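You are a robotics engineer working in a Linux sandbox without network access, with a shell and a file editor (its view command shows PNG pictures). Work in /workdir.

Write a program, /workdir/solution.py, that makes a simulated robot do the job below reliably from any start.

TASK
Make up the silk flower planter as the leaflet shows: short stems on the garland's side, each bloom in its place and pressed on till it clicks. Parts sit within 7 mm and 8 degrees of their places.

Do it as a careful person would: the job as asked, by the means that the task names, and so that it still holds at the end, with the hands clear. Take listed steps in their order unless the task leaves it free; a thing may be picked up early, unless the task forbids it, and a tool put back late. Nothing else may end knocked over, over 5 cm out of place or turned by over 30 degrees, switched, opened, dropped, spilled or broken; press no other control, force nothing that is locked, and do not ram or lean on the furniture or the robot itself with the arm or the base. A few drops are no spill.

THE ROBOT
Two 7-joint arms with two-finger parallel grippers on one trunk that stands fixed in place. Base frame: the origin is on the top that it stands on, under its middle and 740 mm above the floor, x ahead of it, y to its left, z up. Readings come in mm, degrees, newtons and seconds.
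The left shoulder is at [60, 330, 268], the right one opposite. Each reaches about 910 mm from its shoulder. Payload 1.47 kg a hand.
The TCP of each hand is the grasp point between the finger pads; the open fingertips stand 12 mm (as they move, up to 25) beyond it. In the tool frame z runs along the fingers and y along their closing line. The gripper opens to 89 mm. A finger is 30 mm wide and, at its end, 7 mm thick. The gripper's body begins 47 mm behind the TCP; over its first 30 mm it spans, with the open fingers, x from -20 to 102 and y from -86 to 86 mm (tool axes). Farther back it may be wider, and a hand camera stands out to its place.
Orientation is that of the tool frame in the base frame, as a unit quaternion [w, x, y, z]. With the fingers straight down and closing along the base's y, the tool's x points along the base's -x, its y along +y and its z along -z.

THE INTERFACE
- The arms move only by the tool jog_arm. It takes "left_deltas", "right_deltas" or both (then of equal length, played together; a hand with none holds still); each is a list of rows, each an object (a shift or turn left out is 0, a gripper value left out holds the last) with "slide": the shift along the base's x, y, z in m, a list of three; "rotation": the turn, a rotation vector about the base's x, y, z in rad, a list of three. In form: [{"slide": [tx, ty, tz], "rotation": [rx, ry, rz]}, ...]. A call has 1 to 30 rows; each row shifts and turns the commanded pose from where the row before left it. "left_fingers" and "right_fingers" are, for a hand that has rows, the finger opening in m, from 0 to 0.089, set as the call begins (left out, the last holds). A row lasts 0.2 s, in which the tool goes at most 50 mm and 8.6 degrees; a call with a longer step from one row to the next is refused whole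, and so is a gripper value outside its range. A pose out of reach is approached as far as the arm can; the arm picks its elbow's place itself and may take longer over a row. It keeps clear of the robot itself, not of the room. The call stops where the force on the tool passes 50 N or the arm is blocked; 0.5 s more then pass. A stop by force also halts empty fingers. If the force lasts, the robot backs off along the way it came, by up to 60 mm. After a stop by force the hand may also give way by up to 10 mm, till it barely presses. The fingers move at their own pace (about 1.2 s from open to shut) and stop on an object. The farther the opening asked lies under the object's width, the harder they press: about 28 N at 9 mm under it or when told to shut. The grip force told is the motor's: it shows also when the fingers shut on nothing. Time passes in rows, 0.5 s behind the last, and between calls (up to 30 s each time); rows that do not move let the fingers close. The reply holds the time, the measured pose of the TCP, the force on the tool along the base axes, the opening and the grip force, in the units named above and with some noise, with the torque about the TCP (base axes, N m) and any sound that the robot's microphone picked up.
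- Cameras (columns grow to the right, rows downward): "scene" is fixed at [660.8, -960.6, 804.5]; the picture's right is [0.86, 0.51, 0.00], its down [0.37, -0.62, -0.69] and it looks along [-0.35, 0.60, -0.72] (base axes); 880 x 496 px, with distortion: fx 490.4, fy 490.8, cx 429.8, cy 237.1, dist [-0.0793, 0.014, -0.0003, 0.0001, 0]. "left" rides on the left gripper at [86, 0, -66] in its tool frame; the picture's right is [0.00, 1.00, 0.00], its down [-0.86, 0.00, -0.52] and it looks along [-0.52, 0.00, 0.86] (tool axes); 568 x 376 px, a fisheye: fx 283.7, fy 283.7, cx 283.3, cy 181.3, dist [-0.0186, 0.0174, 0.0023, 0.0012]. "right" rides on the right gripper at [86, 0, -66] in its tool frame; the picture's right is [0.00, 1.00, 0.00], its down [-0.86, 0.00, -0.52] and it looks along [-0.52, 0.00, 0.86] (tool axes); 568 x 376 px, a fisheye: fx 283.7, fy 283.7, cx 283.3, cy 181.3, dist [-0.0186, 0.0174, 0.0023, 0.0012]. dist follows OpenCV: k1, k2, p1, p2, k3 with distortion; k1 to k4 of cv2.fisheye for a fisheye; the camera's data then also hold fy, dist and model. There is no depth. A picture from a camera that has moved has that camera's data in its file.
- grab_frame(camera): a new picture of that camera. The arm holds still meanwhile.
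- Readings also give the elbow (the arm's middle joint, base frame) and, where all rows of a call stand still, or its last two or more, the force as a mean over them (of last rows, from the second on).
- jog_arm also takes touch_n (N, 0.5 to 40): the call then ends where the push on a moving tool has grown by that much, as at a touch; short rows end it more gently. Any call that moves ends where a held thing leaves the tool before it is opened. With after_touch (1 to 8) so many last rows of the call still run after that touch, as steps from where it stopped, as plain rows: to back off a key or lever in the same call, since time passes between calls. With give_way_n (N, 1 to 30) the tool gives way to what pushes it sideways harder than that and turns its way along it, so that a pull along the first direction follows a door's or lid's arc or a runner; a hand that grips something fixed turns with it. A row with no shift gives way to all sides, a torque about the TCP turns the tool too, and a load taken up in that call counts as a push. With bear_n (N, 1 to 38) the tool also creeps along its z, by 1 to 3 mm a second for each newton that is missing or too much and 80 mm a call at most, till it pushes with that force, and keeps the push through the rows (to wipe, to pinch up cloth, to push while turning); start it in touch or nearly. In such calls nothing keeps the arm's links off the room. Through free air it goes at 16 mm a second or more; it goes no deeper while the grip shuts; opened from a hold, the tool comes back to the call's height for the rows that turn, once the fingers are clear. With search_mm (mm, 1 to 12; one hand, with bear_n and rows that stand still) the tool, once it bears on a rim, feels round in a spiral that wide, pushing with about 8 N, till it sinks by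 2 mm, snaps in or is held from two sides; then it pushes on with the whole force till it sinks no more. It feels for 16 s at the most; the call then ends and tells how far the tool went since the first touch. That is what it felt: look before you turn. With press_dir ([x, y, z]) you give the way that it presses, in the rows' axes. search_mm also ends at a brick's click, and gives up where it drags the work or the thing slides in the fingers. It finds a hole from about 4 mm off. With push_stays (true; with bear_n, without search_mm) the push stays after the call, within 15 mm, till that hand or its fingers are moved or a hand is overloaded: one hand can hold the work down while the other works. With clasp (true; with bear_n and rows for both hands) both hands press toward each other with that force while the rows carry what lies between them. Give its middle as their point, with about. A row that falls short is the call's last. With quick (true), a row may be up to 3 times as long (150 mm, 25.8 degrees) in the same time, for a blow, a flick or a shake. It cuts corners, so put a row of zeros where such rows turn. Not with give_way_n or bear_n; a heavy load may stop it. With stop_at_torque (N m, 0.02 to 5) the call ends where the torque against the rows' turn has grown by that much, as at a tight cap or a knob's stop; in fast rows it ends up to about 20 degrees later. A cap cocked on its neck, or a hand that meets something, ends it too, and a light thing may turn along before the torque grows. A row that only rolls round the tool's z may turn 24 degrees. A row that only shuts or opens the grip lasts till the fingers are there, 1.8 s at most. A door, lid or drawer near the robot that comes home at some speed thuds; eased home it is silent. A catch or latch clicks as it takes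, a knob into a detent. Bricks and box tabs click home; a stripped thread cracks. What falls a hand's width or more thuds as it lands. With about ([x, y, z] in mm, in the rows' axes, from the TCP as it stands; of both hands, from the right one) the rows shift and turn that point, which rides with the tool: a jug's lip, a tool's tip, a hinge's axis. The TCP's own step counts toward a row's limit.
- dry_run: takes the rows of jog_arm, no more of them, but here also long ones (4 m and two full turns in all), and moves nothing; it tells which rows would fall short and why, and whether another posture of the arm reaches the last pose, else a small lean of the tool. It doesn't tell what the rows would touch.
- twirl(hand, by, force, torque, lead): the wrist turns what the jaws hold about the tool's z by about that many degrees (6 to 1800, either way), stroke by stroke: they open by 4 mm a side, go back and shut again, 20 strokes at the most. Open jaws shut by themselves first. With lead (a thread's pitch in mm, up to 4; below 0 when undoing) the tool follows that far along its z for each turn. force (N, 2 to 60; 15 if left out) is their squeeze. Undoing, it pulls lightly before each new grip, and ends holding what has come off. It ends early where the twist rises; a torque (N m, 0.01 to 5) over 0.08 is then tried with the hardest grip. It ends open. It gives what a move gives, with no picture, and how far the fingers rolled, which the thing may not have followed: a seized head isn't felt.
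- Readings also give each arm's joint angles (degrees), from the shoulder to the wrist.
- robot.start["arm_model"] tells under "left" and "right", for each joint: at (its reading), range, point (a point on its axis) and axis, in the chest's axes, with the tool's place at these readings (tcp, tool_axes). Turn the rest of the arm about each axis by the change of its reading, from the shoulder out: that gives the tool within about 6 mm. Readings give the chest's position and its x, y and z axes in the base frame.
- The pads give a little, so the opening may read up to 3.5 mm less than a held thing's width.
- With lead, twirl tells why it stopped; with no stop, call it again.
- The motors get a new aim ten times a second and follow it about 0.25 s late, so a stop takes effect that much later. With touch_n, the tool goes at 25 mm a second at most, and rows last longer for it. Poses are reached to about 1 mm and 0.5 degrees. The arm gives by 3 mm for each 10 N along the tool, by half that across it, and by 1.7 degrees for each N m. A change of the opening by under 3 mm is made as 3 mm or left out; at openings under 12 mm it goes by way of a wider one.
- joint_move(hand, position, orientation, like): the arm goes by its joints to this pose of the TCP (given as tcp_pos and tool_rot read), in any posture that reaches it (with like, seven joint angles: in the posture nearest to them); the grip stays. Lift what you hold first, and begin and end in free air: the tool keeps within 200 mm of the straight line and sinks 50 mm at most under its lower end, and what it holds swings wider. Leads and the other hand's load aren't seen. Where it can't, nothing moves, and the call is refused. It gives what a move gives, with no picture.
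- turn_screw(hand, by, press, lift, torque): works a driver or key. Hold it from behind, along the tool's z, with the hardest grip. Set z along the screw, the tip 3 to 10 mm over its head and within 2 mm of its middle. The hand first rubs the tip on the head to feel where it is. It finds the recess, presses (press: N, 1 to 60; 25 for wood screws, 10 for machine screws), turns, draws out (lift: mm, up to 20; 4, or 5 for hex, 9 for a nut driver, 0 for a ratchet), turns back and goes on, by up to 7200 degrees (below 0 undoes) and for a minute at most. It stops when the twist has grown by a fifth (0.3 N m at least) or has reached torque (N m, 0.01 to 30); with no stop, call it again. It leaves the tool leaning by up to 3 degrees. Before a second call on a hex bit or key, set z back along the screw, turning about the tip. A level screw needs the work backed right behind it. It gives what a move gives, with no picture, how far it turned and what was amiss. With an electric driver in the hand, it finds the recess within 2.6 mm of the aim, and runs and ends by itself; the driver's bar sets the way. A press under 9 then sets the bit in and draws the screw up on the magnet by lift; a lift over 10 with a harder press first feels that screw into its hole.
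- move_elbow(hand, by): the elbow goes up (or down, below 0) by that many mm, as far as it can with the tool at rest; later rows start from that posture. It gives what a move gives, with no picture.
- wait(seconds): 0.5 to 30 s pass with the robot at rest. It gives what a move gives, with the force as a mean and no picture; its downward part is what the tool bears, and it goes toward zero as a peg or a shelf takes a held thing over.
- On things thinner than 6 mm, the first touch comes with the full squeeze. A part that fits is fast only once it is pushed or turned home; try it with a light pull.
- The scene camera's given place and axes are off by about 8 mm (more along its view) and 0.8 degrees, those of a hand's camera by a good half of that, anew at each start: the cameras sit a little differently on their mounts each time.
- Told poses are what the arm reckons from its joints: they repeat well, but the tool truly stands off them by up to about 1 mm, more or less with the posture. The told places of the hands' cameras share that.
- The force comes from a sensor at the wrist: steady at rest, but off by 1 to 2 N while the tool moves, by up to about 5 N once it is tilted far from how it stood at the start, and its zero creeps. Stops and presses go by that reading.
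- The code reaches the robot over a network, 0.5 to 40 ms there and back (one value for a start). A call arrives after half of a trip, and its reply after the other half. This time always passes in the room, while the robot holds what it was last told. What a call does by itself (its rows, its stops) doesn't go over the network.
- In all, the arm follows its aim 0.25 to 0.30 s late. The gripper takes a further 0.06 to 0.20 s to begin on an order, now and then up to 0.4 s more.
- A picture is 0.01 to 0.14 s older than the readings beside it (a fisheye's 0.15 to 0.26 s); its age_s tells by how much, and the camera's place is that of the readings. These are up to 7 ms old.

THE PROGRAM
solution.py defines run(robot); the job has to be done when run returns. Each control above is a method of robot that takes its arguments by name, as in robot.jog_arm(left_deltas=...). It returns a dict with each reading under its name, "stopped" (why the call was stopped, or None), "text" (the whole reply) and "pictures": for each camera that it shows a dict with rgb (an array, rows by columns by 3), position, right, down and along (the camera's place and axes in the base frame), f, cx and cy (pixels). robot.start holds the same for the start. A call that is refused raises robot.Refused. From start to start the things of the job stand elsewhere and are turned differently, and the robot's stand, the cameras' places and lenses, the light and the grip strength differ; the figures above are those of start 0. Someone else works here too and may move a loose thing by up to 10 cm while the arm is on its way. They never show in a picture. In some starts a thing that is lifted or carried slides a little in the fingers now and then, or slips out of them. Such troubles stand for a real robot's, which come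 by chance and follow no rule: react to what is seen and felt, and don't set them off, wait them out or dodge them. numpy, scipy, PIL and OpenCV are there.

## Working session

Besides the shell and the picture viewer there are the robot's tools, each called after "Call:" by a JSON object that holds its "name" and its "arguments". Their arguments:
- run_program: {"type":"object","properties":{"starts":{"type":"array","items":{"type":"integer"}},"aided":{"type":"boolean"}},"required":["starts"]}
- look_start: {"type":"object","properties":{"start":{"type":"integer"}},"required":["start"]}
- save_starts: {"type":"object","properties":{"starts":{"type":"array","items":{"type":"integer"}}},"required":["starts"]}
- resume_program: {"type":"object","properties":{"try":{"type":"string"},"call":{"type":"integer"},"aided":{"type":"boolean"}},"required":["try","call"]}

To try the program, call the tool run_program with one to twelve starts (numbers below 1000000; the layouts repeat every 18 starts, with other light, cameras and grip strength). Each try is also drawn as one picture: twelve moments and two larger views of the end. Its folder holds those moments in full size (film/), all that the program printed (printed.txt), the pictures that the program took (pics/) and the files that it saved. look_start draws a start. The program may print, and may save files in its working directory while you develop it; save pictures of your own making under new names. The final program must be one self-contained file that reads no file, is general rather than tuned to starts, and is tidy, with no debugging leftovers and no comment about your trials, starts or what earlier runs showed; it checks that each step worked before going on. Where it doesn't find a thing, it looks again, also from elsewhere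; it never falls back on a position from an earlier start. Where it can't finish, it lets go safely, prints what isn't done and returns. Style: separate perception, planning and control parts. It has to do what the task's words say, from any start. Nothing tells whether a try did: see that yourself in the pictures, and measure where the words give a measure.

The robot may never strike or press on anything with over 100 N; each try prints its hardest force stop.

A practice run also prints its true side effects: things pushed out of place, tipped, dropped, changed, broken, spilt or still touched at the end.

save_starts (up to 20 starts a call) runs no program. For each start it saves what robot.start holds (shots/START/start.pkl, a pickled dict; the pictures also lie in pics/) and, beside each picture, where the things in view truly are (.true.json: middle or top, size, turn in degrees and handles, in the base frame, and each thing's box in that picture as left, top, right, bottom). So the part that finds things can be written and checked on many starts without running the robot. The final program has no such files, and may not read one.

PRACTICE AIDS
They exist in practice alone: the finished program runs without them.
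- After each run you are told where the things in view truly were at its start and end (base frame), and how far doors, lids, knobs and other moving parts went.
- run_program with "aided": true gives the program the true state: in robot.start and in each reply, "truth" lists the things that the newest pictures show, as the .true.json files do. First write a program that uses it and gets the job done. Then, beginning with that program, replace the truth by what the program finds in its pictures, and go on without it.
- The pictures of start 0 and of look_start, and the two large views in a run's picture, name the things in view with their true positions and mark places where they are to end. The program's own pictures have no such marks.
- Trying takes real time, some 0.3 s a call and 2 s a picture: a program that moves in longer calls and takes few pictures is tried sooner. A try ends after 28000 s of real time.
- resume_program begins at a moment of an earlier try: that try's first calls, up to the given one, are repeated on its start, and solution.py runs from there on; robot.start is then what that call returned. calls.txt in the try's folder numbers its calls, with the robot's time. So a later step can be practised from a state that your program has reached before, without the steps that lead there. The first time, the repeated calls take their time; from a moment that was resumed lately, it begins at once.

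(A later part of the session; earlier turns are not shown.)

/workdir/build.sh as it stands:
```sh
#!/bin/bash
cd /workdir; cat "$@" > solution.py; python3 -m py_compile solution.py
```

```bash
cd /workdir; cat src/s_job*.py
```

```text
SAFE_HEIGHT, SURVEY_HEIGHT = 313.0, 425.0
HEXAGONS = np.vstack([np.zeros(3), heading(np.array([0, 180, 60, 240, 120, 300])),
                      1.73 * heading(np.array([30, 210, 330, 150, 90, 270])), 2 * heading(np.array([0, 180]))])


class Job:
    """The leaflet's steps. One hand works while the other waits; after any trouble the table is looked over anew."""
    MOST_TROUBLES, MOST_MOVES = 14, 60

    def __init__(self, robot):
        self.rig = Rig(robot)
        self.scene = self.hand = self.hold = self.taken = None
        self.surveyed, self.way_back, self.misses = False, [], []
        self.calibrated, self.refined = set(), set()
        self.setbacks = Trouble, robot.Refused, ValueError, LookupError

    # ---- The whole job

    def run(self):
        troubles, in_doubt = 0, True
        for _ in range(self.MOST_MOVES):
            try:
                if in_doubt:
                    self.recover()
                    self.survey()
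                    self.put_loads_aside()
                    in_doubt = False
                if self.scene.open_steps():
                    self.advance()
                else:
                    self.check_result()
                    break
            except self.setbacks as trouble:
                print(f"Trouble: {trouble}.")
                in_doubt, troubles = True, troubles + 1
                if troubles > self.MOST_TROUBLES:
                    break
        self.finish()

    def advance(self):
        """Do the next thing that the leaflet asks for, or prepare it."""
        scene, step = self.scene, self.scene.open_steps()[0]
        if scene.seated and not scene.garland_known:
            return self.find_garland()
        for hole, _ in scene.mounted:
            if hole in scene.unchecked:
                return self.check_stem(hole)
        if scene.seated and not scene.mounted:
            for hand in (other(self.hand), self.hand):
                self.refine_camera(hand)
        hole, plan = self.choose(step)
        plan = self.pick(plan)
        if plan and plan.mounting:
            self.put_home(plan, hole)
        elif plan:
            self.set_down([plan.place])

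    def choose(self, step):
        """The hole to work toward, the farthest first, and the transfer to make for it."""
        places = {hole: self.scene.place(hole, kind) for hole, kind in step.items()}
        shoulder = self.rig.arms[self.nearest_hand()].shoulder
        for hole in sorted(places, key=lambda hole: -norm(places[hole].middle - shoulder)):
            plan = self.planner().next_move(step[hole], places[hole])
            if plan:
                return hole, plan
        raise Trouble(f"no way is found to bring {name(places[hole])} to its place")

    def check_result(self):
        """Look the finished planter over from both ends of its front."""
        self.use(self.nearest_hand())
        middle = self.scene.holder.pose.out((0, 0, 150))
        views = self.inspect(middle, 270, 45, bearing(self.scene.holder.pose.R[:, 1]))
        for key in self.scene.mounted:
            if presence(self.scene.standing(*key), views, self.scene.walls()) < 0:
                raise Trouble(f"{name(self.scene.mounted[key])} is not at hole {key[0]}")

    def finish(self):
        self.surveyed = bool(self.scene and self.scene.crates)
        try:
            self.recover()
            self.put_loads_aside()
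            if self.hand:
                self.park(self.hand)
        except self.setbacks as trouble:
            print(f"The hand stays where it is: {trouble}.")
        steps = self.scene.open_steps() if self.scene else STEPS
        undone = ", ".join(kind for step in steps for kind in step.values())
        print(f"Not done: {undone}." if undone else "The planter is made up.")

    def recover(self):
        """Open fingers that have lost their load, and draw back into free air."""
        rig = self.rig
        for hand, load in rig.held().items():
            if not rig.grips(hand, load.kind):
                rig.loads[hand] = None
                rig.fingers(hand, self.hold.opening)
        while self.way_back:
            rig.feel(self.hand, self.way_back.pop(), 15.0)

    def put_loads_aside(self):
        for hand in self.rig.held():
            self.use(hand)
            self.check_load(self.rig.photo(hand))
            self.set_down(resting_places(self.scene, self.taken, self.rig.arms[hand].shoulder))

    # ---- Arms

    def room(self):
        if self.surveyed:
            return self.scene.room() + [TABLE_TOP]
        return [self.scene.table.wall(), TABLE_TOP, Unexplored(self.scene.table, self.rig.shoulders)]

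    def space(self):
        return self.rig.space(self.hand, self.room())

    def nearest_hand(self):
        table = self.scene.table
        planter = self.scene.crates.get("planter")
        work = planter.middle if planter else table.frame.out([*(table.low + table.high) / 2, 0])
        return min(HANDS, key=lambda hand: norm(self.rig.arms[hand].shoulder - work))

    def planner(self):
        """A planner that counts on the working arm making way for the other."""
        rig, stations = self.rig, {}
        for hand in (self.nearest_hand(), other(self.nearest_hand())):
            rest = rig.solids(other(hand))[:None if hand == self.hand else 1]
            stations[hand] = Space(rig.arms[hand], hand_spheres(50), [], rest), rig.joints(hand)
        return Planner(self.scene, stations, self.misses)

    def park(self, hand):
        table, space = self.scene.table, self.rig.space(hand, self.room())
        middle = table.frame.into(self.rig.arms[self.nearest_hand()].shoulder)[0]
        work = Box(table.frame, (middle - 420, table.low[1] + 140, 0), (middle + 420, table.high[1] - 150, 600))
        self.rig.travel(space, parking(space, self.rig.joints(hand), work))

    def use(self, hand):
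        if hand != self.hand:
            self.hand = hand
            self.park(other(hand))

    # ---- Looking

    def go_to_any(self, space, poses, costs, near=None, through=None):
        """Go to the handiest pose that the arm can get to, in a posture like the one given. False if to none.

        The way there may lead through another space."""
        here = self.rig.joints(space.arm.hand) if near is None else near
        for _ in range(3):
            found = poses and best_posture(space, here, poses, costs)
            if not found:
                break
            try:
                self.rig.travel(through or space, found[1])
                return True
            except NoWay:
                costs = costs + [300 * (norm(pose.p - poses[found[0]].p) < 90) for pose in poses]
        return False

    def look_at(self, target, distance, slant, bearings, near=None, line=np.zeros(3)):
        """Close pictures of a point, one for each yaw and side of it that the hand can get to."""
        views = []
        for yaw, side in bearings:
            poses, costs = viewpoints(target, distance, slant, yaw, side, views, self.scene.room(), line)
            if self.go_to_any(self.space(), poses, costs, near):
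                views.append(self.rig.photo(self.hand))
        return views

    def inspect(self, target, distance, slant, yaw, near=None, line=np.zeros(3)):
        """Close pictures of a point from either side of a yaw."""
        views = self.look_at(target, distance, slant, [(yaw, -1), (yaw, 1)], near, line)
        if not views:
            raise Trouble("no free place is found to look from")
        return views

    def look_round(self, target, distance, yaw):
        return self.look_at(target, distance, 20, [(yaw + turned, 0) for turned in (0, 120, 240)])

    def survey(self):
        """Look the table over from above, with more pictures and with the other hand while something is missing."""
        rig = self.rig
        overview = rig.photo("scene")
        if self.scene is None:
            feet = [Turned(level(shoulder), UP, [(0, 75), (300, 75)]) for shoulder in rig.shoulders]
            self.scene = Scene(find_table(overview), CAMERA_POLE + feet)
        scene = self.scene
        held = list(rig.held().values())
        height = SURVEY_HEIGHT + 70 * len(held)
        self.surveyed, views = False, []
        for hand in HANDS:
            self.rise(hand, height + 15)
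        coverage = Coverage(spots_to_survey(overview, scene.table, rig.shoulders), height)
        near = self.nearest_hand()
        for hand, most in ((near, 9), (other(near), 4), (near, 6), (other(near), 5)):
            self.use(hand)
            views += self.sweep(coverage, most)
            if not self.calibrated:
                views += self.calibrate(find_crate("holder", views, scene.table, least=0.5), views, 330)
            elif hand not in self.calibrated:
                self.compare(views)
            trusted = [rig.cameras[known] for known in self.calibrated]
            scene.take_stock([view for view in views if view.camera in trusted])
            if not scene.unseen(held):
                break
            coverage.wanted += 1
        needed = ["holder", "planter"] + [kind for step in scene.open_steps()[:1] for kind in step.values()]
        if any(kind not in [thing.kind for thing in [*scene.crates.values(), *scene.loose, *held]] for kind in needed):
            raise Trouble("not found: " + ", ".join(scene.unseen(held)))
        self.surveyed = True

    def rise(self, hand, height):
        """Bring an arm up from among the things that are known, to over whatever else may stand on the table."""
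        rig, scene = self.rig, self.scene
        known = rig.space(hand, (scene.room() if scene.crates else [scene.table.wall()]) + [TABLE_TOP])
        blind, pose = known.among(self.room()), rig.pose(hand)
        lack = SAFE_HEIGHT - (pose.out(known.tool_spheres[:, :3])[:, 2] - known.tool_spheres[:, 3]).min()
        if 0 < lack < 60 and follow(known, rig.joints(hand), [pose.shifted(lack * UP)]) is not None:
            rig.glide(hand, pose.shifted(lack * UP))
        here = rig.joints(hand)
        if blind.slack(here, TRAVEL_GAP)[0] < min(known.slack(here, TRAVEL_GAP)[0], 0) - 3:
            poses = [looking(level(pose.p) + shift + height * UP, 0, 25, yaw)
                     for yaw in range(0, 360, 45) for shift in 90 * HEXAGONS[:13]]
            self.go_to_any(blind, poses, np.zeros(len(poses)), through=known)

    def sweep(self, coverage, most):
        rig, hand = self.rig, self.hand
        if not rig.loads[hand]:
            rig.fingers(hand, WIDE_OPEN)
        views = [rig.photo(hand)]
        coverage.add(views[0])
        while len(views) <= most and self.go_to_any(self.space(), *coverage.viewpoints(views[0])):
            views.append(rig.photo(hand))
            coverage.add(views[-1])
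        for view in views:
            view.renew()
        return views

    def calibrate(self, holder, views, distance):
        """Learn how the hand's camera sits from pictures of the holder's holes; returns the pictures taken for it."""
        if holder is None:
            return []
        camera, former = self.rig.cameras[self.hand], self.rig.cameras[self.hand].correction
        close = self.look_round(holder.pose.out((0, 0, SIZES["holder"][2])), distance, bearing(holder.pose.R[:, 1]))
        own = [view for view in views + close if view.camera is camera]
        for reach in (18, 5):
            holder, count = fit_holes(holder, own, [camera], reach)
        if count >= 8 and camera.plausible:
            self.calibrated.add(self.hand)
        else:
            camera.correct(former)
        return close

    def compare(self, views):
        """Learn how the hand's camera sits from its pictures of things that the other camera has placed."""
        camera = self.rig.cameras[self.hand]
        own = [view for view in views if view.camera is camera]
        things = [thing for thing in self.scene.things() if thing.kind != "leaflet"]
        if own and fit_camera(own, things) > 150 and camera.plausible:
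            self.calibrated.add(self.hand)
        else:
            camera.correct(np.zeros(6))

    def refine_camera(self, hand):
        """Calibrate from close by, once, if that hand can get there."""
        holder = self.scene.holder
        in_reach = norm(level(holder.middle - self.rig.arms[hand].shoulder)) < 820
        if hand not in self.refined and holder.lean < 3 and in_reach:
            self.use(hand)
            self.scene.confirm(self.calibrate(holder, self.scene.views, 210), holder.middle)
            self.refined.add(hand)

    def find_garland(self):
        self.use(self.nearest_hand())
        planter, views = self.scene.crates["planter"], []
        shoulder = self.rig.arms[self.hand].shoulder
        for side, along in itertools.product((1, -1), (0, 1)):
            inward = planter.pose.R[:, 1] * np.sign(planter.pose.R[:, 1] @ (planter.middle - shoulder)) * side
            views += self.look_at(planter.middle - 38 * inward, 210, 52, [(bearing(inward), along)])
            self.scene.confirm(views[-1:], planter.middle)
            self.scene.turn_to_garland(views)
            if self.scene.garland_known:
                return
        raise Trouble("the garland is not seen on either side")

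    # ---- Picking

    def pick(self, plan):
        """Look closely at the thing, plan anew, and take it up. Returns the plan that is followed, if one is left."""
        rig, scene, hand = self.rig, self.scene, plan.hand
        self.refine_camera(hand)
        self.use(hand)
        if hand not in self.calibrated:
            self.compare(self.look_round(plan.thing.middle, 300, yaw_of(plan.pick.goal)))
        thing = self.study(plan.thing, plan.pick)
        plan = self.planner().transfer(hand, thing, plan.place, plan.mounting)
        if plan is None:
            return None
        self.hold, self.taken, visit = plan.hold, thing, plan.pick
        self.misses.append(visit.goal)
        rig.fingers(hand, self.hold.opening)
        rig.travel(self.space(), visit.posture)
        view = rig.photo(hand)
        scene.confirm([view], thing.middle)
        if thing.kind == "holder" and pushed_along(thing, view):
            raise Trouble("the holder has been moved along itself")
        self.way_back = [visit.aside]
        self.grip(visit.goal, thing)
        rig.loads[hand] = thing.placed(rig.pose(hand).inverse())
        scene.remove(thing)
        self.way_back = [visit.aloft, visit.above]
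        self.withdraw()
        if not rig.grips(hand, thing.kind):
            raise Trouble(f"{name(thing)} did not come along")
        self.misses.pop()
        return plan

    def study(self, thing, visit):
        """The thing as it shows from the side on which it is to be taken and, if it lies askew, from others."""
        scene, is_stem = self.scene, thing.kind in STEM_LENGTH
        slant = 20 if thing.kind == "holder" else 28 if is_stem and thing.lean > 45 else 55
        line = thing.axis if is_stem else np.zeros(3)
        views = self.inspect(thing.middle, 200, slant, yaw_of(visit.goal), visit.posture, line)
        if thing.kind == "holder" and thing.lean > 3:
            sides = [(bearing(thing.pose.R[:, 0]) + side, 0) for side in (90, -90)]
            views += self.look_at(thing.middle, 230, 45, sides)
        scene.confirm(views, thing.middle)
        thing = scene.restudy(thing, views if len(views) > 1 else views + scene.views)
        if thing.kind in BLOOMS and 20 < thing.lean < 160:
            thing = scene.restudy(thing, views + self.inspect(thing.middle, 200, 55, bearing(thing.axis)))
        return thing

    def grip(self, goal, thing):
        rig, hand = self.rig, self.hand
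        short = rig.feel(hand, goal, 5.0, creep=8)
        if short > 3.5 or rig.pose(hand).gap(goal)[0] > 4.5:
            raise Trouble(f"the fingers came to a stop {short:.0f} mm short of {name(thing)}")
        if rig.state["stopped"]:
            rig.shift(hand, 1.5 * UP)
        width = rig.fingers(hand, self.hold.squeeze)
        if not rig.grips(hand, thing.kind):
            rig.fingers(hand, self.hold.opening)
            raise Trouble(f"the fingers closed to {width:.0f} mm on {name(thing)}")

    def withdraw(self):
        while self.way_back:
            self.rig.glide(self.hand, self.way_back.pop(), touch=12.0)

    # ---- Putting

    def put_home(self, plan, hole):
        """Mount the load. One that doesn't go home is set down at once, to be taken afresh."""
        try:
            if plan.thing.kind == "holder":
                self.seat_holder(plan)
            elif plan.thing.is_stem:
                self.plant_stem(plan, hole)
            else:
                self.press_bloom(plan, hole)
        except Misfit:
            self.recover()
            self.put_loads_aside()
            raise

    def check_load(self, view):
        """Take in how the load lies in the fingers now."""
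        rig, hand = self.rig, self.hand
        if not rig.grips(hand, rig.loads[hand].kind):
            raise Trouble(f"{name(rig.loads[hand])} is no longer in the hand")
        rig.loads[hand] = study_load(rig.loads[hand], view) or rig.loads[hand]
        self.hold = replace(self.hold, load=rig.loads[hand])

    def bring(self, places, planned=None):
        """Carry the load to just above the first of the places that the arm can reach. A visit that was planned
        will do if no better one is found and the load lies as it was meant to.

        Returns that place, the visit, and a picture from there."""
        rig, hand = self.rig, self.hand
        for place in places:
            space = self.space()
            visit = best_visit(space, rig.joints(hand), put_visits(self.scene.room(), self.hold, place), picking=False)
            if visit is None and planned and self.aim(planned, place).gap(planned.goal)[0] < 3:
                visit = planned
            if visit:
                rig.travel(space, visit.posture)
                self.way_back = [visit.aloft]
                rig.glide(hand, visit.above)
                view = rig.photo(hand)
                self.check_load(view)
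                self.scene.confirm([view], place.middle)
                return place, visit, view
        raise Misfit(f"{name(rig.loads[hand])} can't be brought to its place as it is held")

    def aim(self, visit, place):
        """The tool pose, like the visit's, at which the load as it lies now is let go at the place."""
        held = self.rig.loads[self.hand].placed(visit.goal)
        goal = held.motion_to(drop_point(self.hold, place)) * visit.goal
        distance, angle = goal.gap(visit.goal)
        if distance > 14 or angle > 10:
            raise Misfit(f"{name(place)} has shifted in the hand")
        return goal

    def let_go(self, visit):
        rig, hand = self.rig, self.hand
        rig.fingers(hand, self.hold.opening)
        rig.loads[hand] = None
        self.way_back = [rig.pose(hand).shifted(visit.aside.p - visit.goal.p)]
        self.withdraw()

    def probe(self, goal, depth, spacing, touch):
        """Lower the load past a rim that lies so far above the goal. Where it meets the rim, try beside; where it
        catches just below, push a little harder.

        Returns the goal as far aside as it went in."""
        rig, hand = self.rig, self.hand
        for offset in spacing * HEXAGONS @ turn(UP, yaw_of(goal)).T:
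            aim = goal.shifted(offset)
            rig.glide(hand, aim.shifted((depth + 4) * UP))
            short = rig.feel(hand, aim.shifted((depth - 7) * UP), touch, creep=11)
            if 2.5 <= short < 5:
                short = rig.feel(hand, aim.shifted((depth - 7) * UP), 2 * touch, creep=5)
            if short < 2.5:
                return aim
            rig.shift(hand, (aim.p[2] + depth + 4 - rig.pose(hand).p[2]) * UP)
        raise Misfit(f"{name(rig.loads[hand])} does not go in")

    def sink(self, goal, touch, leeway):
        """Lower the load to the goal or till it bears, which must be within the leeway."""
        short = self.rig.feel(self.hand, goal, touch, creep=8)
        if short > leeway:
            raise Misfit(f"{name(self.rig.loads[self.hand])} sticks {short:.0f} mm above its place")

    def seat_holder(self, plan):
        scene, planter = self.scene, self.scene.crates["planter"]
        views = self.inspect(planter.middle + 26 * UP, 250, 25, yaw_of(plan.put.goal), near=plan.put.posture)
        scene.confirm(views, planter.middle)
        self.check_load(views[-1])
        scene.add(fit_rim(planter, views))
        place, visit, _ = self.bring([scene.place(None, "holder")], plan.put)
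        self.sink(self.enter_planter(self.aim(visit, place), drop_point(self.hold, place)), 8.0, 12.0)
        scene.add(planter_round(self.rig.held()[self.hand]))
        scene.add(scene.place(None, "holder"))
        self.let_go(visit)

    def enter_planter(self, goal, holder):
        """Dip a corner of the holder in, bring it up against the end wall and then the side wall, and level it.

        Returns the goal as far aside as the walls turned out to be."""
        rig, hand = self.rig, self.hand
        space = rig.space(hand, self.room(), hand_spheres(rig.opening(hand)))
        entry = best_entry(space, rig.joints(hand), goal, holder)
        leans, offset, stroke = entry.leans(), entry.first_offset(), entry.STANDOFF + entry.PLAY + 2.5
        rig.glide(hand, entry.pose(leans[0], offset + (entry.DIP + 6) * UP))
        self.sink(entry.pose(leans[0], offset), 4.0, 2.5)
        for wall, lean, then in zip((entry.end, entry.side), leans, leans[1:]):
            short = rig.feel(hand, entry.pose(lean, offset + stroke * wall), 4.0, creep=stroke)
            offset = offset + (stroke - short + entry.DIP * (lean @ UP) @ wall - entry.PLAY) * wall
            rig.glide(hand, entry.pose(then, offset))
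        return goal.shifted(level(offset))

    def plant_stem(self, plan, hole):
        scene, kind = self.scene, plan.thing.kind
        top = scene.holder.pose.out(HOLES[hole])
        views = self.inspect(top, 200, 28, yaw_of(plan.put.goal), near=plan.put.posture)
        scene.confirm(views, top)
        self.check_load(views[-1])
        scene.restudy_holder(views)
        place, visit, _ = self.bring([scene.place(hole, kind)], plan.put)
        goal, depth = self.aim(visit, place), sunk(drop_point(self.hold, place))
        scene.unchecked.add(hole)
        self.sink(self.probe(goal, depth, 3.5, 3.5), 4.0, max(depth - 14, 3))
        scene.mount(hole, place)
        self.let_go(visit)

    def check_stem(self, hole):
        """See whether a stem has sunk to the bottom of its hole."""
        place = self.scene.place(hole, stem_for(hole))
        views = self.inspect(place.at(place.length - 45), 190, 60, yaw_of(self.rig.pose(self.hand)))
        self.scene.check_hole(hole, views)

    def press_bloom(self, plan, hole):
        rig, scene, hand, kind = self.rig, self.scene, self.hand, plan.thing.kind
        tip = scene.standing(hole, stem_for(hole)).tip
        views = self.inspect(tip - 15 * UP, 170, 58, yaw_of(plan.put.goal), near=plan.put.posture)
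        scene.confirm(views, tip)
        self.check_load(views[-1])
        scene.restudy_stem(hole, views)
        _, visit, view = self.bring([scene.place(hole, kind)], plan.put)
        scene.restudy_stem(hole, views + [view.bare()] * 3)
        place = scene.place(hole, kind)
        idle = rig.force(hand)
        self.press(self.probe(self.aim(visit, place), sunk(place), 2.5, 3.0), idle)
        scene.mount(hole, place)
        self.let_go(visit)

    def press(self, goal, idle):
        """Push the bloom straight down, bit by bit, till it clicks; then take the push off."""
        rig, hand = self.rig, self.hand
        start = asked = rig.pose(hand).p
        try:
            while not rig.heard("snap"):
                here = rig.pose(hand).p
                if norm(rig.force(hand) - idle) > 42 or here[2] < goal.p[2] - 9:
                    raise Misfit(f"{name(rig.loads[hand])} does not click")
                step = 0.7 * level(start - here) - 1.2 * UP
                rig.shift(hand, step)
                asked = asked + step
        finally:
            if not rig.state["stopped"]:
                rig.shift(hand, rig.pose(hand).p - asked)

    def set_down(self, places):
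        """Put the load on the table. One that meets it early, as it lies askew in the fingers, is pressed level."""
        place, visit, _ = self.bring(places)
        goal = self.aim(visit, place).shifted(-1.0 * UP)
        if self.rig.feel(self.hand, goal, 3.5, creep=8) > 8:
            self.rig.feel(self.hand, goal, 8.0, creep=8)
        self.scene.add(place)
        self.let_go(visit)


def yaw_of(tool):
    """The way that the hand's camera faces, seen from above."""
    return bearing(tool.R[:, 1]) - 90


def run(robot):
    Job(robot).run()
```

```bash
cd /workdir; diff -rq src src_bak10; ./build.sh src/*.py; awk 'length>120' solution.py | head; wc -l solution.py; grep -n "open(\|pickle\|truth\|spy\|imwrite\|print(" solution.py; md5sum solution.py; head -40 solution.py
```

```text
2946 solution.py
2454:                print(f"Trouble: {trouble}.")
2505:            print(f"The hand stays where it is: {trouble}.")
2508:        print(f"Not done: {undone}." if undone else "The planter is made up.")
84da63968bded7c0cba5555be4f4361b  solution.py
"""Make up the silk flower planter with a two-armed robot.

Units are mm, degrees and newtons; places are in the base frame unless said otherwise.
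The file has four parts: geometry, perception, planning and control.
"""
import copy
import itertools
import weakref
from collections import Counter
from dataclasses import dataclass, field, replace

import cv2
import numpy as np
from scipy import ndimage, optimize
from scipy.spatial.distance import cdist
from scipy.spatial.transform import Rotation

UP = np.array([0.0, 0.0, 1.0])
HANDS = ("left", "right")
RANDOM = np.random.default_rng(0)


class Trouble(Exception):
    """A step did not work out; the text says what was seen or felt."""


class NoWay(Trouble):
    """An arm can't get to where it should, though it has touched nothing."""


class Misfit(Trouble):
    """The load does not go to its place as it is held. Nothing hints that other things have moved."""


# ======================================================================================
# Geometry
# ======================================================================================

def unit(v):
    v = np.asarray(v, float)
```

Call:
{"name": "run_program", "arguments": {"starts": [96,97,98,99,100,101,102,103,104,105,106,107]}}

```text
start 96: the program ran to its end; ended at 979 s after 657 calls; force stops 0; side effects: none; picture: runs/038_start96/film.png
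truly, at the start (base frame, mm): garland planter middle [380.0, -290.0, 26.0], turned -45.0 degrees; stem holder middle [445.0, -233.0, 31.0], turned -43.0 degrees; short stem middle [92.0, -223.0, 12.0], turned -27.0 degrees; long stem middle [384.0, -37.0, 11.0], turned -50.0 degrees; short stem middle [206.0, -352.0, 12.0], turned 162.0 degrees; long stem middle [570.0, -189.0, 8.0], turned 82.0 degrees; short stem middle [335.0, -422.0, 12.0], turned -121.0 degrees; long stem middle [334.0, 68.0, 11.0], turned 32.0 degrees; silk bloom middle [724.0, -484.0, 20.0], turned 125.0 degrees; silk bloom middle [561.0, -383.0, 30.0], turned 163.0 degrees; silk bloom middle [652.0, -577.0, 20.0], turned -100.0 degrees; silk bloom middle [447.0, -512.0, 20.0], turned -30.0 degrees; silk bloom middle [499.0, -564.0, 20.0], turned 171.0 degrees; silk bloom middle [567.0, -627.0, 20.0], turned -72.0 degrees; planter leaflet middle [666.0, -73.0, 133.0], turned -38.0 degrees; stem block middle [202.0, -103.0, 18.0], turned -45.0 degrees
truly, at the end (base frame, mm): garland planter middle [381.0, -290.0, 26.0], turned -45.0 degrees; stem holder middle [380.0, -290.0, 39.0], turned -45.0 degrees; short stem middle [353.0, -282.0, 87.0], turned 107.0 degrees; long stem middle [342.0, -237.0, 115.0], turned -151.0 degrees; short stem middle [289.0, -225.0, 87.0], turned 170.0 degrees; long stem middle [401.0, -294.0, 115.0], turned -178.0 degrees; short stem middle [413.0, -341.0, 87.0], turned 78.0 degrees; long stem middle [460.0, -354.0, 115.0], turned -171.0 degrees; silk bloom middle [294.0, -224.0, 160.0], turned 36.0 degrees; silk bloom middle [346.0, -234.0, 215.0], turned 119.0 degrees; silk bloom middle [354.0, -286.0, 160.0], turned -129.0 degrees; silk bloom middle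 [405.0, -293.0, 215.0], turned 17.0 degrees; silk bloom middle [410.0, -345.0, 160.0], turned 66.0 degrees; silk bloom middle [465.0, -353.0, 215.0], turned -124.0 degrees
The planter is made up.

start 97: the program ran to its end; ended at 911 s after 631 calls; force stops 0; side effects: none; picture: runs/038_start97/film.png
truly, at the start (base frame, mm): garland planter middle [339.0, 269.0, 26.0], turned -135.0 degrees; stem holder middle [381.0, 45.0, 31.0], turned -132.0 degrees; short stem middle [393.0, 519.0, 12.0], turned -85.0 degrees; long stem middle [466.0, 232.0, 11.0], turned 43.0 degrees; short stem middle [676.0, 281.0, 12.0], turned -69.0 degrees; long stem middle [404.0, 197.0, 11.0], turned 51.0 degrees; short stem middle [293.0, 370.0, 12.0], turned -146.0 degrees; long stem middle [472.0, 569.0, 11.0], turned 59.0 degrees; silk bloom middle [80.0, 158.0, 20.0], turned 125.0 degrees; silk bloom middle [211.0, 128.0, 30.0], turned -156.0 degrees; silk bloom middle [45.0, 86.0, 20.0], turned -74.0 degrees; silk bloom middle [164.0, 223.0, 20.0], turned -49.0 degrees; silk bloom middle [247.0, 287.0, 20.0], turned 76.0 degrees; silk bloom middle [148.0, -79.0, 20.0], turned -141.0 degrees; planter leaflet middle [634.0, 45.0, 133.0], turned -141.0 degrees; stem block middle [534.0, 435.0, 18.0], turned -135.0 degrees
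truly, at the end (base frame, mm): garland planter middle [338.0, 269.0, 26.0], turned -135.0 degrees; stem holder middle [337.0, 269.0, 39.0], turned -135.0 degrees; short stem middle [342.0, 291.0, 87.0], turned -79.0 degrees; long stem middle [271.0, 185.0, 115.0], turned 148.0 degrees; short stem middle [397.0, 352.0, 87.0], turned -122.0 degrees; long stem middle [333.0, 248.0, 115.0], turned 82.0 degrees; short stem middle [283.0, 239.0, 87.0], turned 48.0 degrees; long stem middle [390.0, 302.0, 115.0], turned 171.0 degrees; silk bloom middle [399.0, 357.0, 160.0], turned -84.0 degrees; silk bloom middle [277.0, 181.0, 215.0], turned -111.0 degrees; silk bloom middle [341.0, 295.0, 160.0], turned 55.0 degrees; silk bloom middle [330.0, 244.0, 215.0], turned 49.0 degrees; silk bloom middle [280.0, 236.0, 160.0], turned 88.0 degrees; silk bloom middle [397.0, 300.0, 215.0], turned -100.0 degrees
The planter is made up.

start 98: the program ran to its end; ended at 939 s after 643 calls; force stops 0; side effects: none; picture: runs/038_start98/film.png
truly, at the start (base frame, mm): garland planter middle [368.0, -297.0, 26.0], turned -45.0 degrees; stem holder middle [448.0, -250.0, 31.0], turned 135.0 degrees; short stem middle [289.0, 4.0, 12.0], turned 16.0 degrees; long stem middle [195.0, 83.0, 11.0], turned -1.0 degrees; short stem middle [360.0, -75.0, 12.0], turned -45.0 degrees; long stem middle [248.0, -349.0, 8.0], turned -72.0 degrees; short stem middle [106.0, -223.0, 12.0], turned -63.0 degrees; long stem middle [518.0, -173.0, 11.0], turned -23.0 degrees; silk bloom middle [549.0, -602.0, 20.0], turned 162.0 degrees; silk bloom middle [491.0, -437.0, 30.0], turned 139.0 degrees; silk bloom middle [623.0, -530.0, 30.0], turned -148.0 degrees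; silk bloom middle [327.0, -402.0, 17.0], turned 56.0 degrees; silk bloom middle [652.0, -392.0, 20.0], turned 142.0 degrees; silk bloom middle [619.0, -289.0, 20.0], turned -30.0 degrees; planter leaflet middle [573.0, 0.0, 133.0], turned -46.0 degrees; stem block middle [202.0, -103.0, 18.0], turned -45.0 degrees
truly, at the end (base frame, mm): garland planter middle [368.0, -296.0, 26.0], turned -45.0 degrees; stem holder middle [369.0, -297.0, 39.0], turned 135.0 degrees; short stem middle [402.0, -348.0, 87.0], turned 107.0 degrees; long stem middle [391.0, -302.0, 115.0], turned -151.0 degrees; short stem middle [344.0, -289.0, 87.0], turned 80.0 degrees; long stem middle [333.0, -245.0, 115.0], turned -146.0 degrees; short stem middle [287.0, -232.0, 87.0], turned 37.0 degrees; long stem middle [450.0, -359.0, 115.0], turned 179.0 degrees; silk bloom middle [283.0, -235.0, 160.0], turned 37.0 degrees; silk bloom middle [455.0, -359.0, 215.0], turned 134.0 degrees; silk bloom middle [344.0, -293.0, 160.0], turned -147.0 degrees; silk bloom middle [395.0, -300.0, 215.0], turned -7.0 degrees; silk bloom middle [403.0, -352.0, 160.0], turned -88.0 degrees; silk bloom middle [339.0, -244.0, 215.0], turned 18.0 degrees
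The planter is made up.

start 99: the program ran to its end; ended at 1306 s after 702 calls; force stops 0; side effects: none; picture: runs/038_start99/film.png
truly, at the start (base frame, mm): garland planter middle [278.0, -348.0, 26.0], turned 68.0 degrees; stem holder middle [475.0, -244.0, 31.0], turned -43.0 degrees; short stem middle [115.0, -69.0, 66.0], turned -43.0 degrees; long stem middle [133.0, 89.0, 11.0], turned 4.0 degrees; short stem middle [141.0, -208.0, 12.0], turned -65.0 degrees; long stem middle [298.0, 39.0, 8.0], turned -117.0 degrees; short stem middle [205.0, -154.0, 66.0], turned -43.0 degrees; long stem middle [342.0, 20.0, 11.0], turned -144.0 degrees; silk bloom middle [636.0, -368.0, 20.0], turned 147.0 degrees; silk bloom middle [393.0, -444.0, 20.0], turned -118.0 degrees; silk bloom middle [513.0, -463.0, 30.0], turned -88.0 degrees; silk bloom middle [509.0, -594.0, 20.0], turned 7.0 degrees; silk bloom middle [697.0, -493.0, 20.0], turned -160.0 degrees; silk bloom middle [670.0, -584.0, 20.0], turned -106.0 degrees; planter leaflet middle [622.0, -35.0, 133.0], turned -49.0 degrees; stem block middle [179.0, -86.0, 18.0], turned -43.0 degrees
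truly, at the end (base frame, mm): garland planter middle [279.0, -348.0, 26.0], turned 68.0 degrees; stem holder middle [277.0, -348.0, 39.0], turned -112.0 degrees; short stem middle [314.0, -300.0, 87.0], turned -114.0 degrees; long stem middle [298.0, -245.0, 115.0], turned 178.0 degrees; short stem middle [141.0, -208.0, 12.0], turned -65.0 degrees; long stem middle [236.0, -404.0, 115.0], turned -141.0 degrees; short stem middle [283.0, -378.0, 87.0], turned -111.0 degrees; long stem middle [267.0, -325.0, 115.0], turned -127.0 degrees; silk bloom middle [636.0, -368.0, 20.0], turned 147.0 degrees; silk bloom middle [393.0, -444.0, 20.0], turned -118.0 degrees; silk bloom middle [513.0, -463.0, 30.0], turned -88.0 degrees; silk bloom middle [509.0, -594.0, 20.0], turned 7.0 degrees; silk bloom middle [697.0, -493.0, 20.0], turned -160.0 degrees; silk bloom middle [670.0, -584.0, 20.0], turned -106.0 degrees
Trouble: the left arm finds no free way.
Trouble: no free place is found to look from.
Trouble: the left arm finds no free way.
Trouble: no free place is found to look from.
Trouble: the left arm finds no free way.
Trouble: no free place is found to look from.
Trouble: the left arm finds no free way.
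Trouble: the left arm finds no free way.
Trouble: the left arm finds no free way.
Trouble: the left arm finds no free way.
Trouble: no free place is found to look from.
Trouble: the left arm finds no free way.
Trouble: no free place is found to look from.
Trouble: the left arm finds no free way.
Trouble: no free place is found to look from.
The hand stays where it is: the left arm finds no free way.
Not done: short, red, white, red, yellow, purple, yellow.

start 100: the program ran to its end; ended at 889 s after 625 calls; force stops 0; side effects: none; picture: runs/038_start100/film.png
truly, at the start (base frame, mm): garland planter middle [339.0, 269.0, 26.0], turned -135.0 degrees; stem holder middle [417.0, 191.0, 31.0], turned -135.0 degrees; short stem middle [315.0, 448.0, 12.0], turned 92.0 degrees; long stem middle [597.0, 453.0, 94.0], turned -135.0 degrees; short stem middle [705.0, 390.0, 9.0], turned -16.0 degrees; long stem middle [539.0, 329.0, 8.0], turned -84.0 degrees; short stem middle [481.0, 593.0, 12.0], turned -94.0 degrees; long stem middle [441.0, 108.0, 11.0], turned 19.0 degrees; silk bloom middle [184.0, 59.0, 30.0], turned -7.0 degrees; silk bloom middle [330.0, 35.0, 20.0], turned -175.0 degrees; silk bloom middle [88.0, 163.0, 20.0], turned 174.0 degrees; silk bloom middle [262.0, 334.0, 20.0], turned -32.0 degrees; silk bloom middle [239.0, -16.0, 20.0], turned 128.0 degrees; silk bloom middle [97.0, 1.0, 30.0], turned 150.0 degrees; planter leaflet middle [643.0, 69.0, 133.0], turned -134.0 degrees; stem block middle [534.0, 435.0, 18.0], turned -135.0 degrees
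truly, at the end (base frame, mm): garland planter middle [341.0, 268.0, 26.0], turned -135.0 degrees; stem holder middle [340.0, 269.0, 39.0], turned -135.0 degrees; short stem middle [402.0, 349.0, 87.0], turned -102.0 degrees; long stem middle [337.0, 247.0, 115.0], turned 77.0 degrees; short stem middle [279.0, 235.0, 87.0], turned -171.0 degrees; long stem middle [274.0, 180.0, 115.0], turned -136.0 degrees; short stem middle [344.0, 290.0, 87.0], turned -85.0 degrees; long stem middle [393.0, 302.0, 115.0], turned 169.0 degrees; silk bloom middle [403.0, 354.0, 160.0], turned 153.0 degrees; silk bloom middle [400.0, 302.0, 215.0], turned 177.0 degrees; silk bloom middle [343.0, 295.0, 160.0], turned -28.0 degrees; silk bloom middle [336.0, 242.0, 215.0], turned -135.0 degrees; silk bloom middle [283.0, 236.0, 160.0], turned -156.0 degrees; silk bloom middle [279.0, 181.0, 215.0], turned 166.0 degrees
The planter is made up.

start 101: the program ran to its end; ended at 1050 s after 699 calls; force stops 0; side effects: none; picture: runs/038_start101/film.png
truly, at the start (base frame, mm): garland planter middle [393.0, -293.0, 26.0], turned -46.0 degrees; stem holder middle [451.0, -214.0, 31.0], turned -41.0 degrees; short stem middle [91.0, -205.0, 12.0], turned -75.0 degrees; long stem middle [187.0, 34.0, 11.0], turned -173.0 degrees; short stem middle [384.0, -32.0, 12.0], turned 54.0 degrees; long stem middle [234.0, -313.0, 11.0], turned -28.0 degrees; short stem middle [226.0, -172.0, 66.0], turned -45.0 degrees; long stem middle [253.0, -43.0, 11.0], turned 126.0 degrees; silk bloom middle [579.0, -624.0, 20.0], turned 15.0 degrees; silk bloom middle [580.0, -380.0, 20.0], turned 94.0 degrees; silk bloom middle [390.0, -465.0, 20.0], turned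 87.0 degrees; silk bloom middle [292.0, -403.0, 20.0], turned 168.0 degrees; silk bloom middle [677.0, -412.0, 20.0], turned 81.0 degrees; silk bloom middle [648.0, -544.0, 20.0], turned -123.0 degrees; planter leaflet middle [605.0, -36.0, 133.0], turned -45.0 degrees; bloom board middle [569.0, -470.0, 12.0], turned -45.0 degrees
truly, at the end (base frame, mm): garland planter middle [392.0, -293.0, 26.0], turned -46.0 degrees; stem holder middle [392.0, -294.0, 39.0], turned -46.0 degrees; short stem middle [311.0, -229.0, 87.0], turned 10.0 degrees; long stem middle [355.0, -238.0, 115.0], turned -174.0 degrees; short stem middle [426.0, -346.0, 87.0], turned 68.0 degrees; long stem middle [473.0, -357.0, 115.0], turned 178.0 degrees; short stem middle [363.0, -287.0, 87.0], turned 146.0 degrees; long stem middle [414.0, -299.0, 115.0], turned -156.0 degrees; silk bloom middle [304.0, -230.0, 160.0], turned -98.0 degrees; silk bloom middle [360.0, -238.0, 215.0], turned 64.0 degrees; silk bloom middle [367.0, -290.0, 160.0], turned -31.0 degrees; silk bloom middle [418.0, -297.0, 215.0], turned -140.0 degrees; silk bloom middle [423.0, -352.0, 160.0], turned -145.0 degrees; silk bloom middle [478.0, -358.0, 215.0], turned -81.0 degrees
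Trouble: the short stem is no longer where it was seen.
The planter is made up.

start 102: the program ran to its end; ended at 1046 s after 690 calls; force stops 0; side effects: none; picture: runs/038_start102/film.png
truly, at the start (base frame, mm): garland planter middle [343.0, 252.0, 26.0], turned -138.0 degrees; stem holder middle [425.0, 188.0, 31.0], turned -136.0 degrees; short stem middle [419.0, 556.0, 12.0], turned 134.0 degrees; long stem middle [597.0, 453.0, 94.0], turned -135.0 degrees; short stem middle [681.0, 527.0, 12.0], turned -15.0 degrees; long stem middle [616.0, 337.0, 8.0], turned -40.0 degrees; short stem middle [344.0, 410.0, 12.0], turned -171.0 degrees; long stem middle [649.0, 329.0, 13.0], turned 50.0 degrees; silk bloom middle [342.0, 18.0, 20.0], turned 142.0 degrees; silk bloom middle [209.0, 245.0, 20.0], turned -130.0 degrees; silk bloom middle [292.0, 62.0, 20.0], turned 131.0 degrees; silk bloom middle [249.0, -40.0, 20.0], turned 56.0 degrees; silk bloom middle [78.0, 124.0, 20.0], turned -2.0 degrees; silk bloom middle [121.0, 202.0, 20.0], turned 90.0 degrees; planter leaflet middle [673.0, 108.0, 133.0], turned -146.0 degrees; bloom board middle [166.0, 67.0, 12.0], turned -135.0 degrees
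truly, at the end (base frame, mm): garland planter middle [342.0, 253.0, 26.0], turned -139.0 degrees; stem holder middle [343.0, 254.0, 39.0], turned -139.0 degrees; short stem middle [412.0, 330.0, 87.0], turned -82.0 degrees; long stem middle [402.0, 280.0, 115.0], turned -83.0 degrees; short stem middle [347.0, 276.0, 87.0], turned -98.0 degrees; long stem middle [275.0, 178.0, 115.0], turned 77.0 degrees; short stem middle [289.0, 224.0, 87.0], turned -15.0 degrees; long stem middle [333.0, 230.0, 115.0], turned 151.0 degrees; silk bloom middle [411.0, 335.0, 160.0], turned -90.0 degrees; silk bloom middle [274.0, 174.0, 215.0], turned 136.0 degrees; silk bloom middle [348.0, 280.0, 160.0], turned -58.0 degrees; silk bloom middle [337.0, 228.0, 215.0], turned 109.0 degrees; silk bloom middle [284.0, 226.0, 160.0], turned 165.0 degrees; silk bloom middle [404.0, 286.0, 215.0], turned 165.0 degrees
Trouble: the short stem is no longer in the hand.
The planter is made up.

start 103: the program ran to its end; ended at 1104 s after 757 calls; force stops 0; side effects: none; picture: runs/038_start103/film.png
truly, at the start (base frame, mm): garland planter middle [368.0, -297.0, 26.0], turned -45.0 degrees; stem holder middle [434.0, -226.0, 31.0], turned -43.0 degrees; short stem middle [255.0, 36.0, 9.0], turned -36.0 degrees; long stem middle [144.0, -135.0, 39.0], turned -135.0 degrees; short stem middle [245.0, -299.0, 12.0], turned -28.0 degrees; long stem middle [336.0, 0.0, 8.0], turned 56.0 degrees; short stem middle [84.0, -201.0, 12.0], turned 130.0 degrees; long stem middle [159.0, -268.0, 8.0], turned -167.0 degrees; silk bloom middle [496.0, -508.0, 20.0], turned 4.0 degrees; silk bloom middle [670.0, -426.0, 20.0], turned 147.0 degrees; silk bloom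 middle [501.0, -406.0, 30.0], turned 135.0 degrees; silk bloom middle [343.0, -416.0, 20.0], turned -40.0 degrees; silk bloom middle [558.0, -602.0, 20.0], turned 152.0 degrees; silk bloom middle [581.0, -315.0, 20.0], turned 36.0 degrees; planter leaflet middle [688.0, -118.0, 133.0], turned -37.0 degrees; stem block middle [202.0, -103.0, 18.0], turned -45.0 degrees
truly, at the end (base frame, mm): garland planter middle [369.0, -296.0, 26.0], turned -45.0 degrees; stem holder middle [369.0, -296.0, 39.0], turned -45.0 degrees; long stem middle [395.0, -296.0, 115.0], turned 102.0 degrees; short stem middle [403.0, -348.0, 87.0], turned 77.0 degrees; long stem middle [455.0, -355.0, 115.0], turned 114.0 degrees; short stem middle [286.0, -237.0, 87.0], turned -54.0 degrees; long stem middle [337.0, -245.0, 114.0], turned -88.0 degrees; silk bloom middle [400.0, -353.0, 160.0], turned -10.0 degrees; silk bloom middle [459.0, -360.0, 215.0], turned 43.0 degrees; silk bloom middle [344.0, -293.0, 160.0], turned 65.0 degrees; silk bloom middle [397.0, -303.0, 215.0], turned 13.0 degrees; silk bloom middle [283.0, -233.0, 160.0], turned -158.0 degrees; silk bloom middle [340.0, -242.0, 215.0], turned 39.0 degrees
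Trouble: the right arm was stopped: stopped in row 2 (right hand): the held thing left the tool; the commanded pose is now the measured one.
Trouble: the yellow bloom is no longer where it was seen.
The planter is made up.

start 104: the program ran to its end; ended at 1178 s after 754 calls; force stops 0; side effects: none; picture: runs/038_start104/film.png
truly, at the start (base frame, mm): garland planter middle [389.0, -307.0, 26.0], turned 134.0 degrees; stem holder middle [384.0, -104.0, 31.0], turned -60.0 degrees; short stem middle [119.0, -159.0, 9.0], turned 66.0 degrees; long stem middle [18.0, -135.0, 8.0], turned 1.0 degrees; short stem middle [197.0, -390.0, 9.0], turned 155.0 degrees; long stem middle [204.0, 36.0, 11.0], turned 134.0 degrees; short stem middle [250.0, -441.0, 9.0], turned -131.0 degrees; long stem middle [525.0, -227.0, 11.0], turned -167.0 degrees; silk bloom middle [605.0, -636.0, 20.0], turned -89.0 degrees; silk bloom middle [554.0, -313.0, 20.0], turned 154.0 degrees; silk bloom middle [677.0, -414.0, 20.0], turned 78.0 degrees; silk bloom middle [696.0, -499.0, 20.0], turned -46.0 degrees; silk bloom middle [414.0, -465.0, 20.0], turned 61.0 degrees; silk bloom middle [513.0, -468.0, 30.0], turned 105.0 degrees; bloom board middle [569.0, -470.0, 12.0], turned -45.0 degrees; planter leaflet middle [544.0, 36.0, 133.0], turned -45.0 degrees
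truly, at the end (base frame, mm): garland planter middle [391.0, -306.0, 26.0], turned 135.0 degrees; stem holder middle [389.0, -305.0, 39.0], turned -45.0 degrees; short stem middle [412.0, -306.0, 87.0], turned 142.0 degrees; long stem middle [299.0, -240.0, 115.0], turned 148.0 degrees; short stem middle [360.0, -253.0, 87.0], turned -52.0 degrees; long stem middle [418.0, -363.0, 115.0], turned -159.0 degrees; short stem middle [473.0, -365.0, 87.0], turned 124.0 degrees; long stem middle [360.0, -302.0, 115.0], turned -153.0 degrees; silk bloom middle [477.0, -370.0, 160.0], turned -163.0 degrees; silk bloom middle [422.0, -361.0, 215.0], turned 125.0 degrees; silk bloom middle [415.0, -308.0, 160.0], turned -117.0 degrees; silk bloom middle [365.0, -298.0, 215.0], turned 121.0 degrees; silk bloom middle [359.0, -248.0, 160.0], turned 173.0 degrees; silk bloom middle [303.0, -242.0, 215.0], turned 160.0 degrees
Trouble: the purple bloom is no longer where it was seen.
The planter is made up.

start 105: the program ran to its end; ended at 1066 s after 712 calls; force stops 0; side effects: none; picture: runs/038_start105/film.png
truly, at the start (base frame, mm): garland planter middle [331.0, 255.0, 26.0], turned -133.0 degrees; stem holder middle [417.0, 191.0, 31.0], turned -135.0 degrees; short stem middle [539.0, 306.0, 12.0], turned 80.0 degrees; long stem middle [601.0, 279.0, 11.0], turned -147.0 degrees; short stem middle [678.0, 452.0, 9.0], turned 135.0 degrees; long stem middle [646.0, 372.0, 8.0], turned 142.0 degrees; short stem middle [472.0, 556.0, 12.0], turned 31.0 degrees; long stem middle [305.0, 464.0, 11.0], turned -165.0 degrees; silk bloom middle [273.0, 69.0, 20.0], turned -15.0 degrees; silk bloom middle [260.0, -24.0, 20.0], turned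 177.0 degrees; silk bloom middle [100.0, -70.0, 20.0], turned -70.0 degrees; silk bloom middle [33.0, 88.0, 20.0], turned -61.0 degrees; silk bloom middle [400.0, 69.0, 20.0], turned 68.0 degrees; silk bloom middle [174.0, 246.0, 20.0], turned -120.0 degrees; planter leaflet middle [580.0, 36.0, 133.0], turned -137.0 degrees; stem block middle [534.0, 435.0, 18.0], turned -135.0 degrees
truly, at the end (base frame, mm): garland planter middle [328.0, 258.0, 26.0], turned -134.0 degrees; stem holder middle [328.0, 258.0, 39.0], turned -134.0 degrees; short stem middle [275.0, 220.0, 87.0], turned -59.0 degrees; long stem middle [379.0, 294.0, 115.0], turned 177.0 degrees; short stem middle [328.0, 281.0, 87.0], turned -127.0 degrees; long stem middle [322.0, 228.0, 114.0], turned -137.0 degrees; short stem middle [390.0, 341.0, 87.0], turned -75.0 degrees; long stem middle [269.0, 176.0, 115.0], turned 61.0 degrees; silk bloom middle [389.0, 346.0, 160.0], turned 105.0 degrees; silk bloom middle [267.0, 172.0, 215.0], turned -169.0 degrees; silk bloom middle [331.0, 285.0, 160.0], turned 111.0 degrees; silk bloom middle [326.0, 228.0, 215.0], turned -106.0 degrees; silk bloom middle [273.0, 224.0, 160.0], turned 153.0 degrees; silk bloom middle [383.0, 293.0, 215.0], turned 1.0 degrees
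Trouble: the red bloom is no longer where it was seen.
The planter is made up.

start 106: the program ran to its end; ended at 2552 s after 1547 calls; force stops 0; side effects: sf bloom5 is still touched; picture: runs/038_start106/film.png
truly, at the start (base frame, mm): garland planter middle [339.0, 269.0, 26.0], turned -135.0 degrees; stem holder middle [397.0, 185.0, 31.0], turned -134.0 degrees; short stem middle [278.0, 334.0, 12.0], turned 59.0 degrees; long stem middle [438.0, 553.0, 14.0], turned -122.0 degrees; short stem middle [373.0, 547.0, 9.0], turned 12.0 degrees; long stem middle [553.0, 409.0, 94.0], turned -135.0 degrees; short stem middle [529.0, 172.0, 12.0], turned 60.0 degrees; long stem middle [635.0, 329.0, 11.0], turned -170.0 degrees; silk bloom middle [216.0, 126.0, 30.0], turned -132.0 degrees; silk bloom middle [167.0, 226.0, 20.0], turned -55.0 degrees; silk bloom middle [297.0, 38.0, 20.0], turned 66.0 degrees; silk bloom middle [114.0, 148.0, 20.0], turned 129.0 degrees; silk bloom middle [187.0, -61.0, 20.0], turned 58.0 degrees; silk bloom middle [79.0, 81.0, 20.0], turned -78.0 degrees; planter leaflet middle [618.0, 27.0, 133.0], turned -140.0 degrees; stem block middle [534.0, 435.0, 18.0], turned -135.0 degrees
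truly, at the end (base frame, mm): garland planter middle [338.0, 270.0, 26.0], turned -135.0 degrees; stem holder middle [337.0, 270.0, 39.0], turned -135.0 degrees; short stem middle [400.0, 350.0, 87.0], turned -93.0 degrees; long stem middle [396.0, 303.0, 115.0], turned -11.0 degrees; short stem middle [338.0, 292.0, 87.0], turned -122.0 degrees; long stem middle [334.0, 248.0, 115.0], turned 79.0 degrees; short stem middle [284.0, 233.0, 87.0], turned -48.0 degrees; long stem middle [270.0, 187.0, 115.0], turned 146.0 degrees; silk bloom middle [216.0, 126.0, 30.0], turned -132.0 degrees; silk bloom middle [167.0, 226.0, 20.0], turned -55.0 degrees; silk bloom middle [297.0, 38.0, 20.0], turned 66.0 degrees; silk bloom middle [114.0, 148.0, 20.0], turned 129.0 degrees; silk bloom middle [187.0, -61.0, 20.0], turned 58.0 degrees; silk bloom middle [48.0, -179.0, 404.0], turned 52.0 degrees
Trouble: the red bloom has shifted in the hand.
Trouble: the red bloom can't be brought to its place as it is held.
Trouble: not found: white.
Trouble: not found: white.
Trouble: the red bloom can't be brought to its place as it is held.
Trouble: not found: white.
Trouble: the red bloom can't be brought to its place as it is held.
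Trouble: the red bloom can't be brought to its place as it is held.
Trouble: not found: white.
Trouble: the red bloom can't be brought to its place as it is held.
Trouble: not found: white.
Trouble: the red bloom can't be brought to its place as it is held.
Trouble: the red bloom can't be brought to its place as it is held.
Trouble: not found: white.
Trouble: the red bloom can't be brought to its place as it is held.
The hand stays where it is: the red bloom can't be brought to its place as it is held.
Not done: red, white, red, yellow, purple, yellow.

start 107: the program ran to its end; ended at 1287 s after 845 calls; force stops 0; side effects: none; picture: runs/038_start107/film.png
truly, at the start (base frame, mm): garland planter middle [336.0, 252.0, 26.0], turned -132.0 degrees; stem holder middle [417.0, 191.0, 31.0], turned -135.0 degrees; short stem middle [335.0, 515.0, 12.0], turned 144.0 degrees; long stem middle [585.0, 322.0, 11.0], turned 174.0 degrees; short stem middle [628.0, 417.0, 12.0], turned 58.0 degrees; long stem middle [411.0, 575.0, 11.0], turned 44.0 degrees; short stem middle [215.0, 295.0, 12.0], turned 27.0 degrees; long stem middle [483.0, 147.0, 11.0], turned -103.0 degrees; silk bloom middle [129.0, 176.0, 20.0], turned -34.0 degrees; silk bloom middle [125.0, 77.0, 30.0], turned -132.0 degrees; silk bloom middle [235.0, 20.0, 17.0], turned 10.0 degrees; silk bloom middle [311.0, 1.0, 20.0], turned -72.0 degrees; silk bloom middle [385.0, 52.0, 20.0], turned 116.0 degrees; silk bloom middle [184.0, -65.0, 20.0], turned 123.0 degrees; planter leaflet middle [572.0, 36.0, 133.0], turned -135.0 degrees; bloom board middle [166.0, 67.0, 12.0], turned -135.0 degrees
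truly, at the end (base frame, mm): garland planter middle [336.0, 252.0, 26.0], turned -132.0 degrees; stem holder middle [336.0, 252.0, 39.0], turned -132.0 degrees; short stem middle [286.0, 217.0, 87.0], turned 0.0 degrees; long stem middle [386.0, 288.0, 115.0], turned 179.0 degrees; short stem middle [339.0, 275.0, 87.0], turned -76.0 degrees; long stem middle [275.0, 166.0, 115.0], turned 143.0 degrees; short stem middle [394.0, 337.0, 87.0], turned -98.0 degrees; long stem middle [329.0, 229.0, 114.0], turned 150.0 degrees; silk bloom middle [280.0, 219.0, 160.0], turned 179.0 degrees; silk bloom middle [281.0, 163.0, 215.0], turned -157.0 degrees; silk bloom middle [336.0, 281.0, 160.0], turned -29.0 degrees; silk bloom middle [331.0, 229.0, 215.0], turned -20.0 degrees; silk bloom middle [393.0, 343.0, 160.0], turned -4.0 degrees; silk bloom middle [390.0, 288.0, 215.0], turned -170.0 degrees
Trouble: the short stem is no longer where it was seen.
Trouble: the yellow bloom is no longer where it was seen.
The planter is made up.
```

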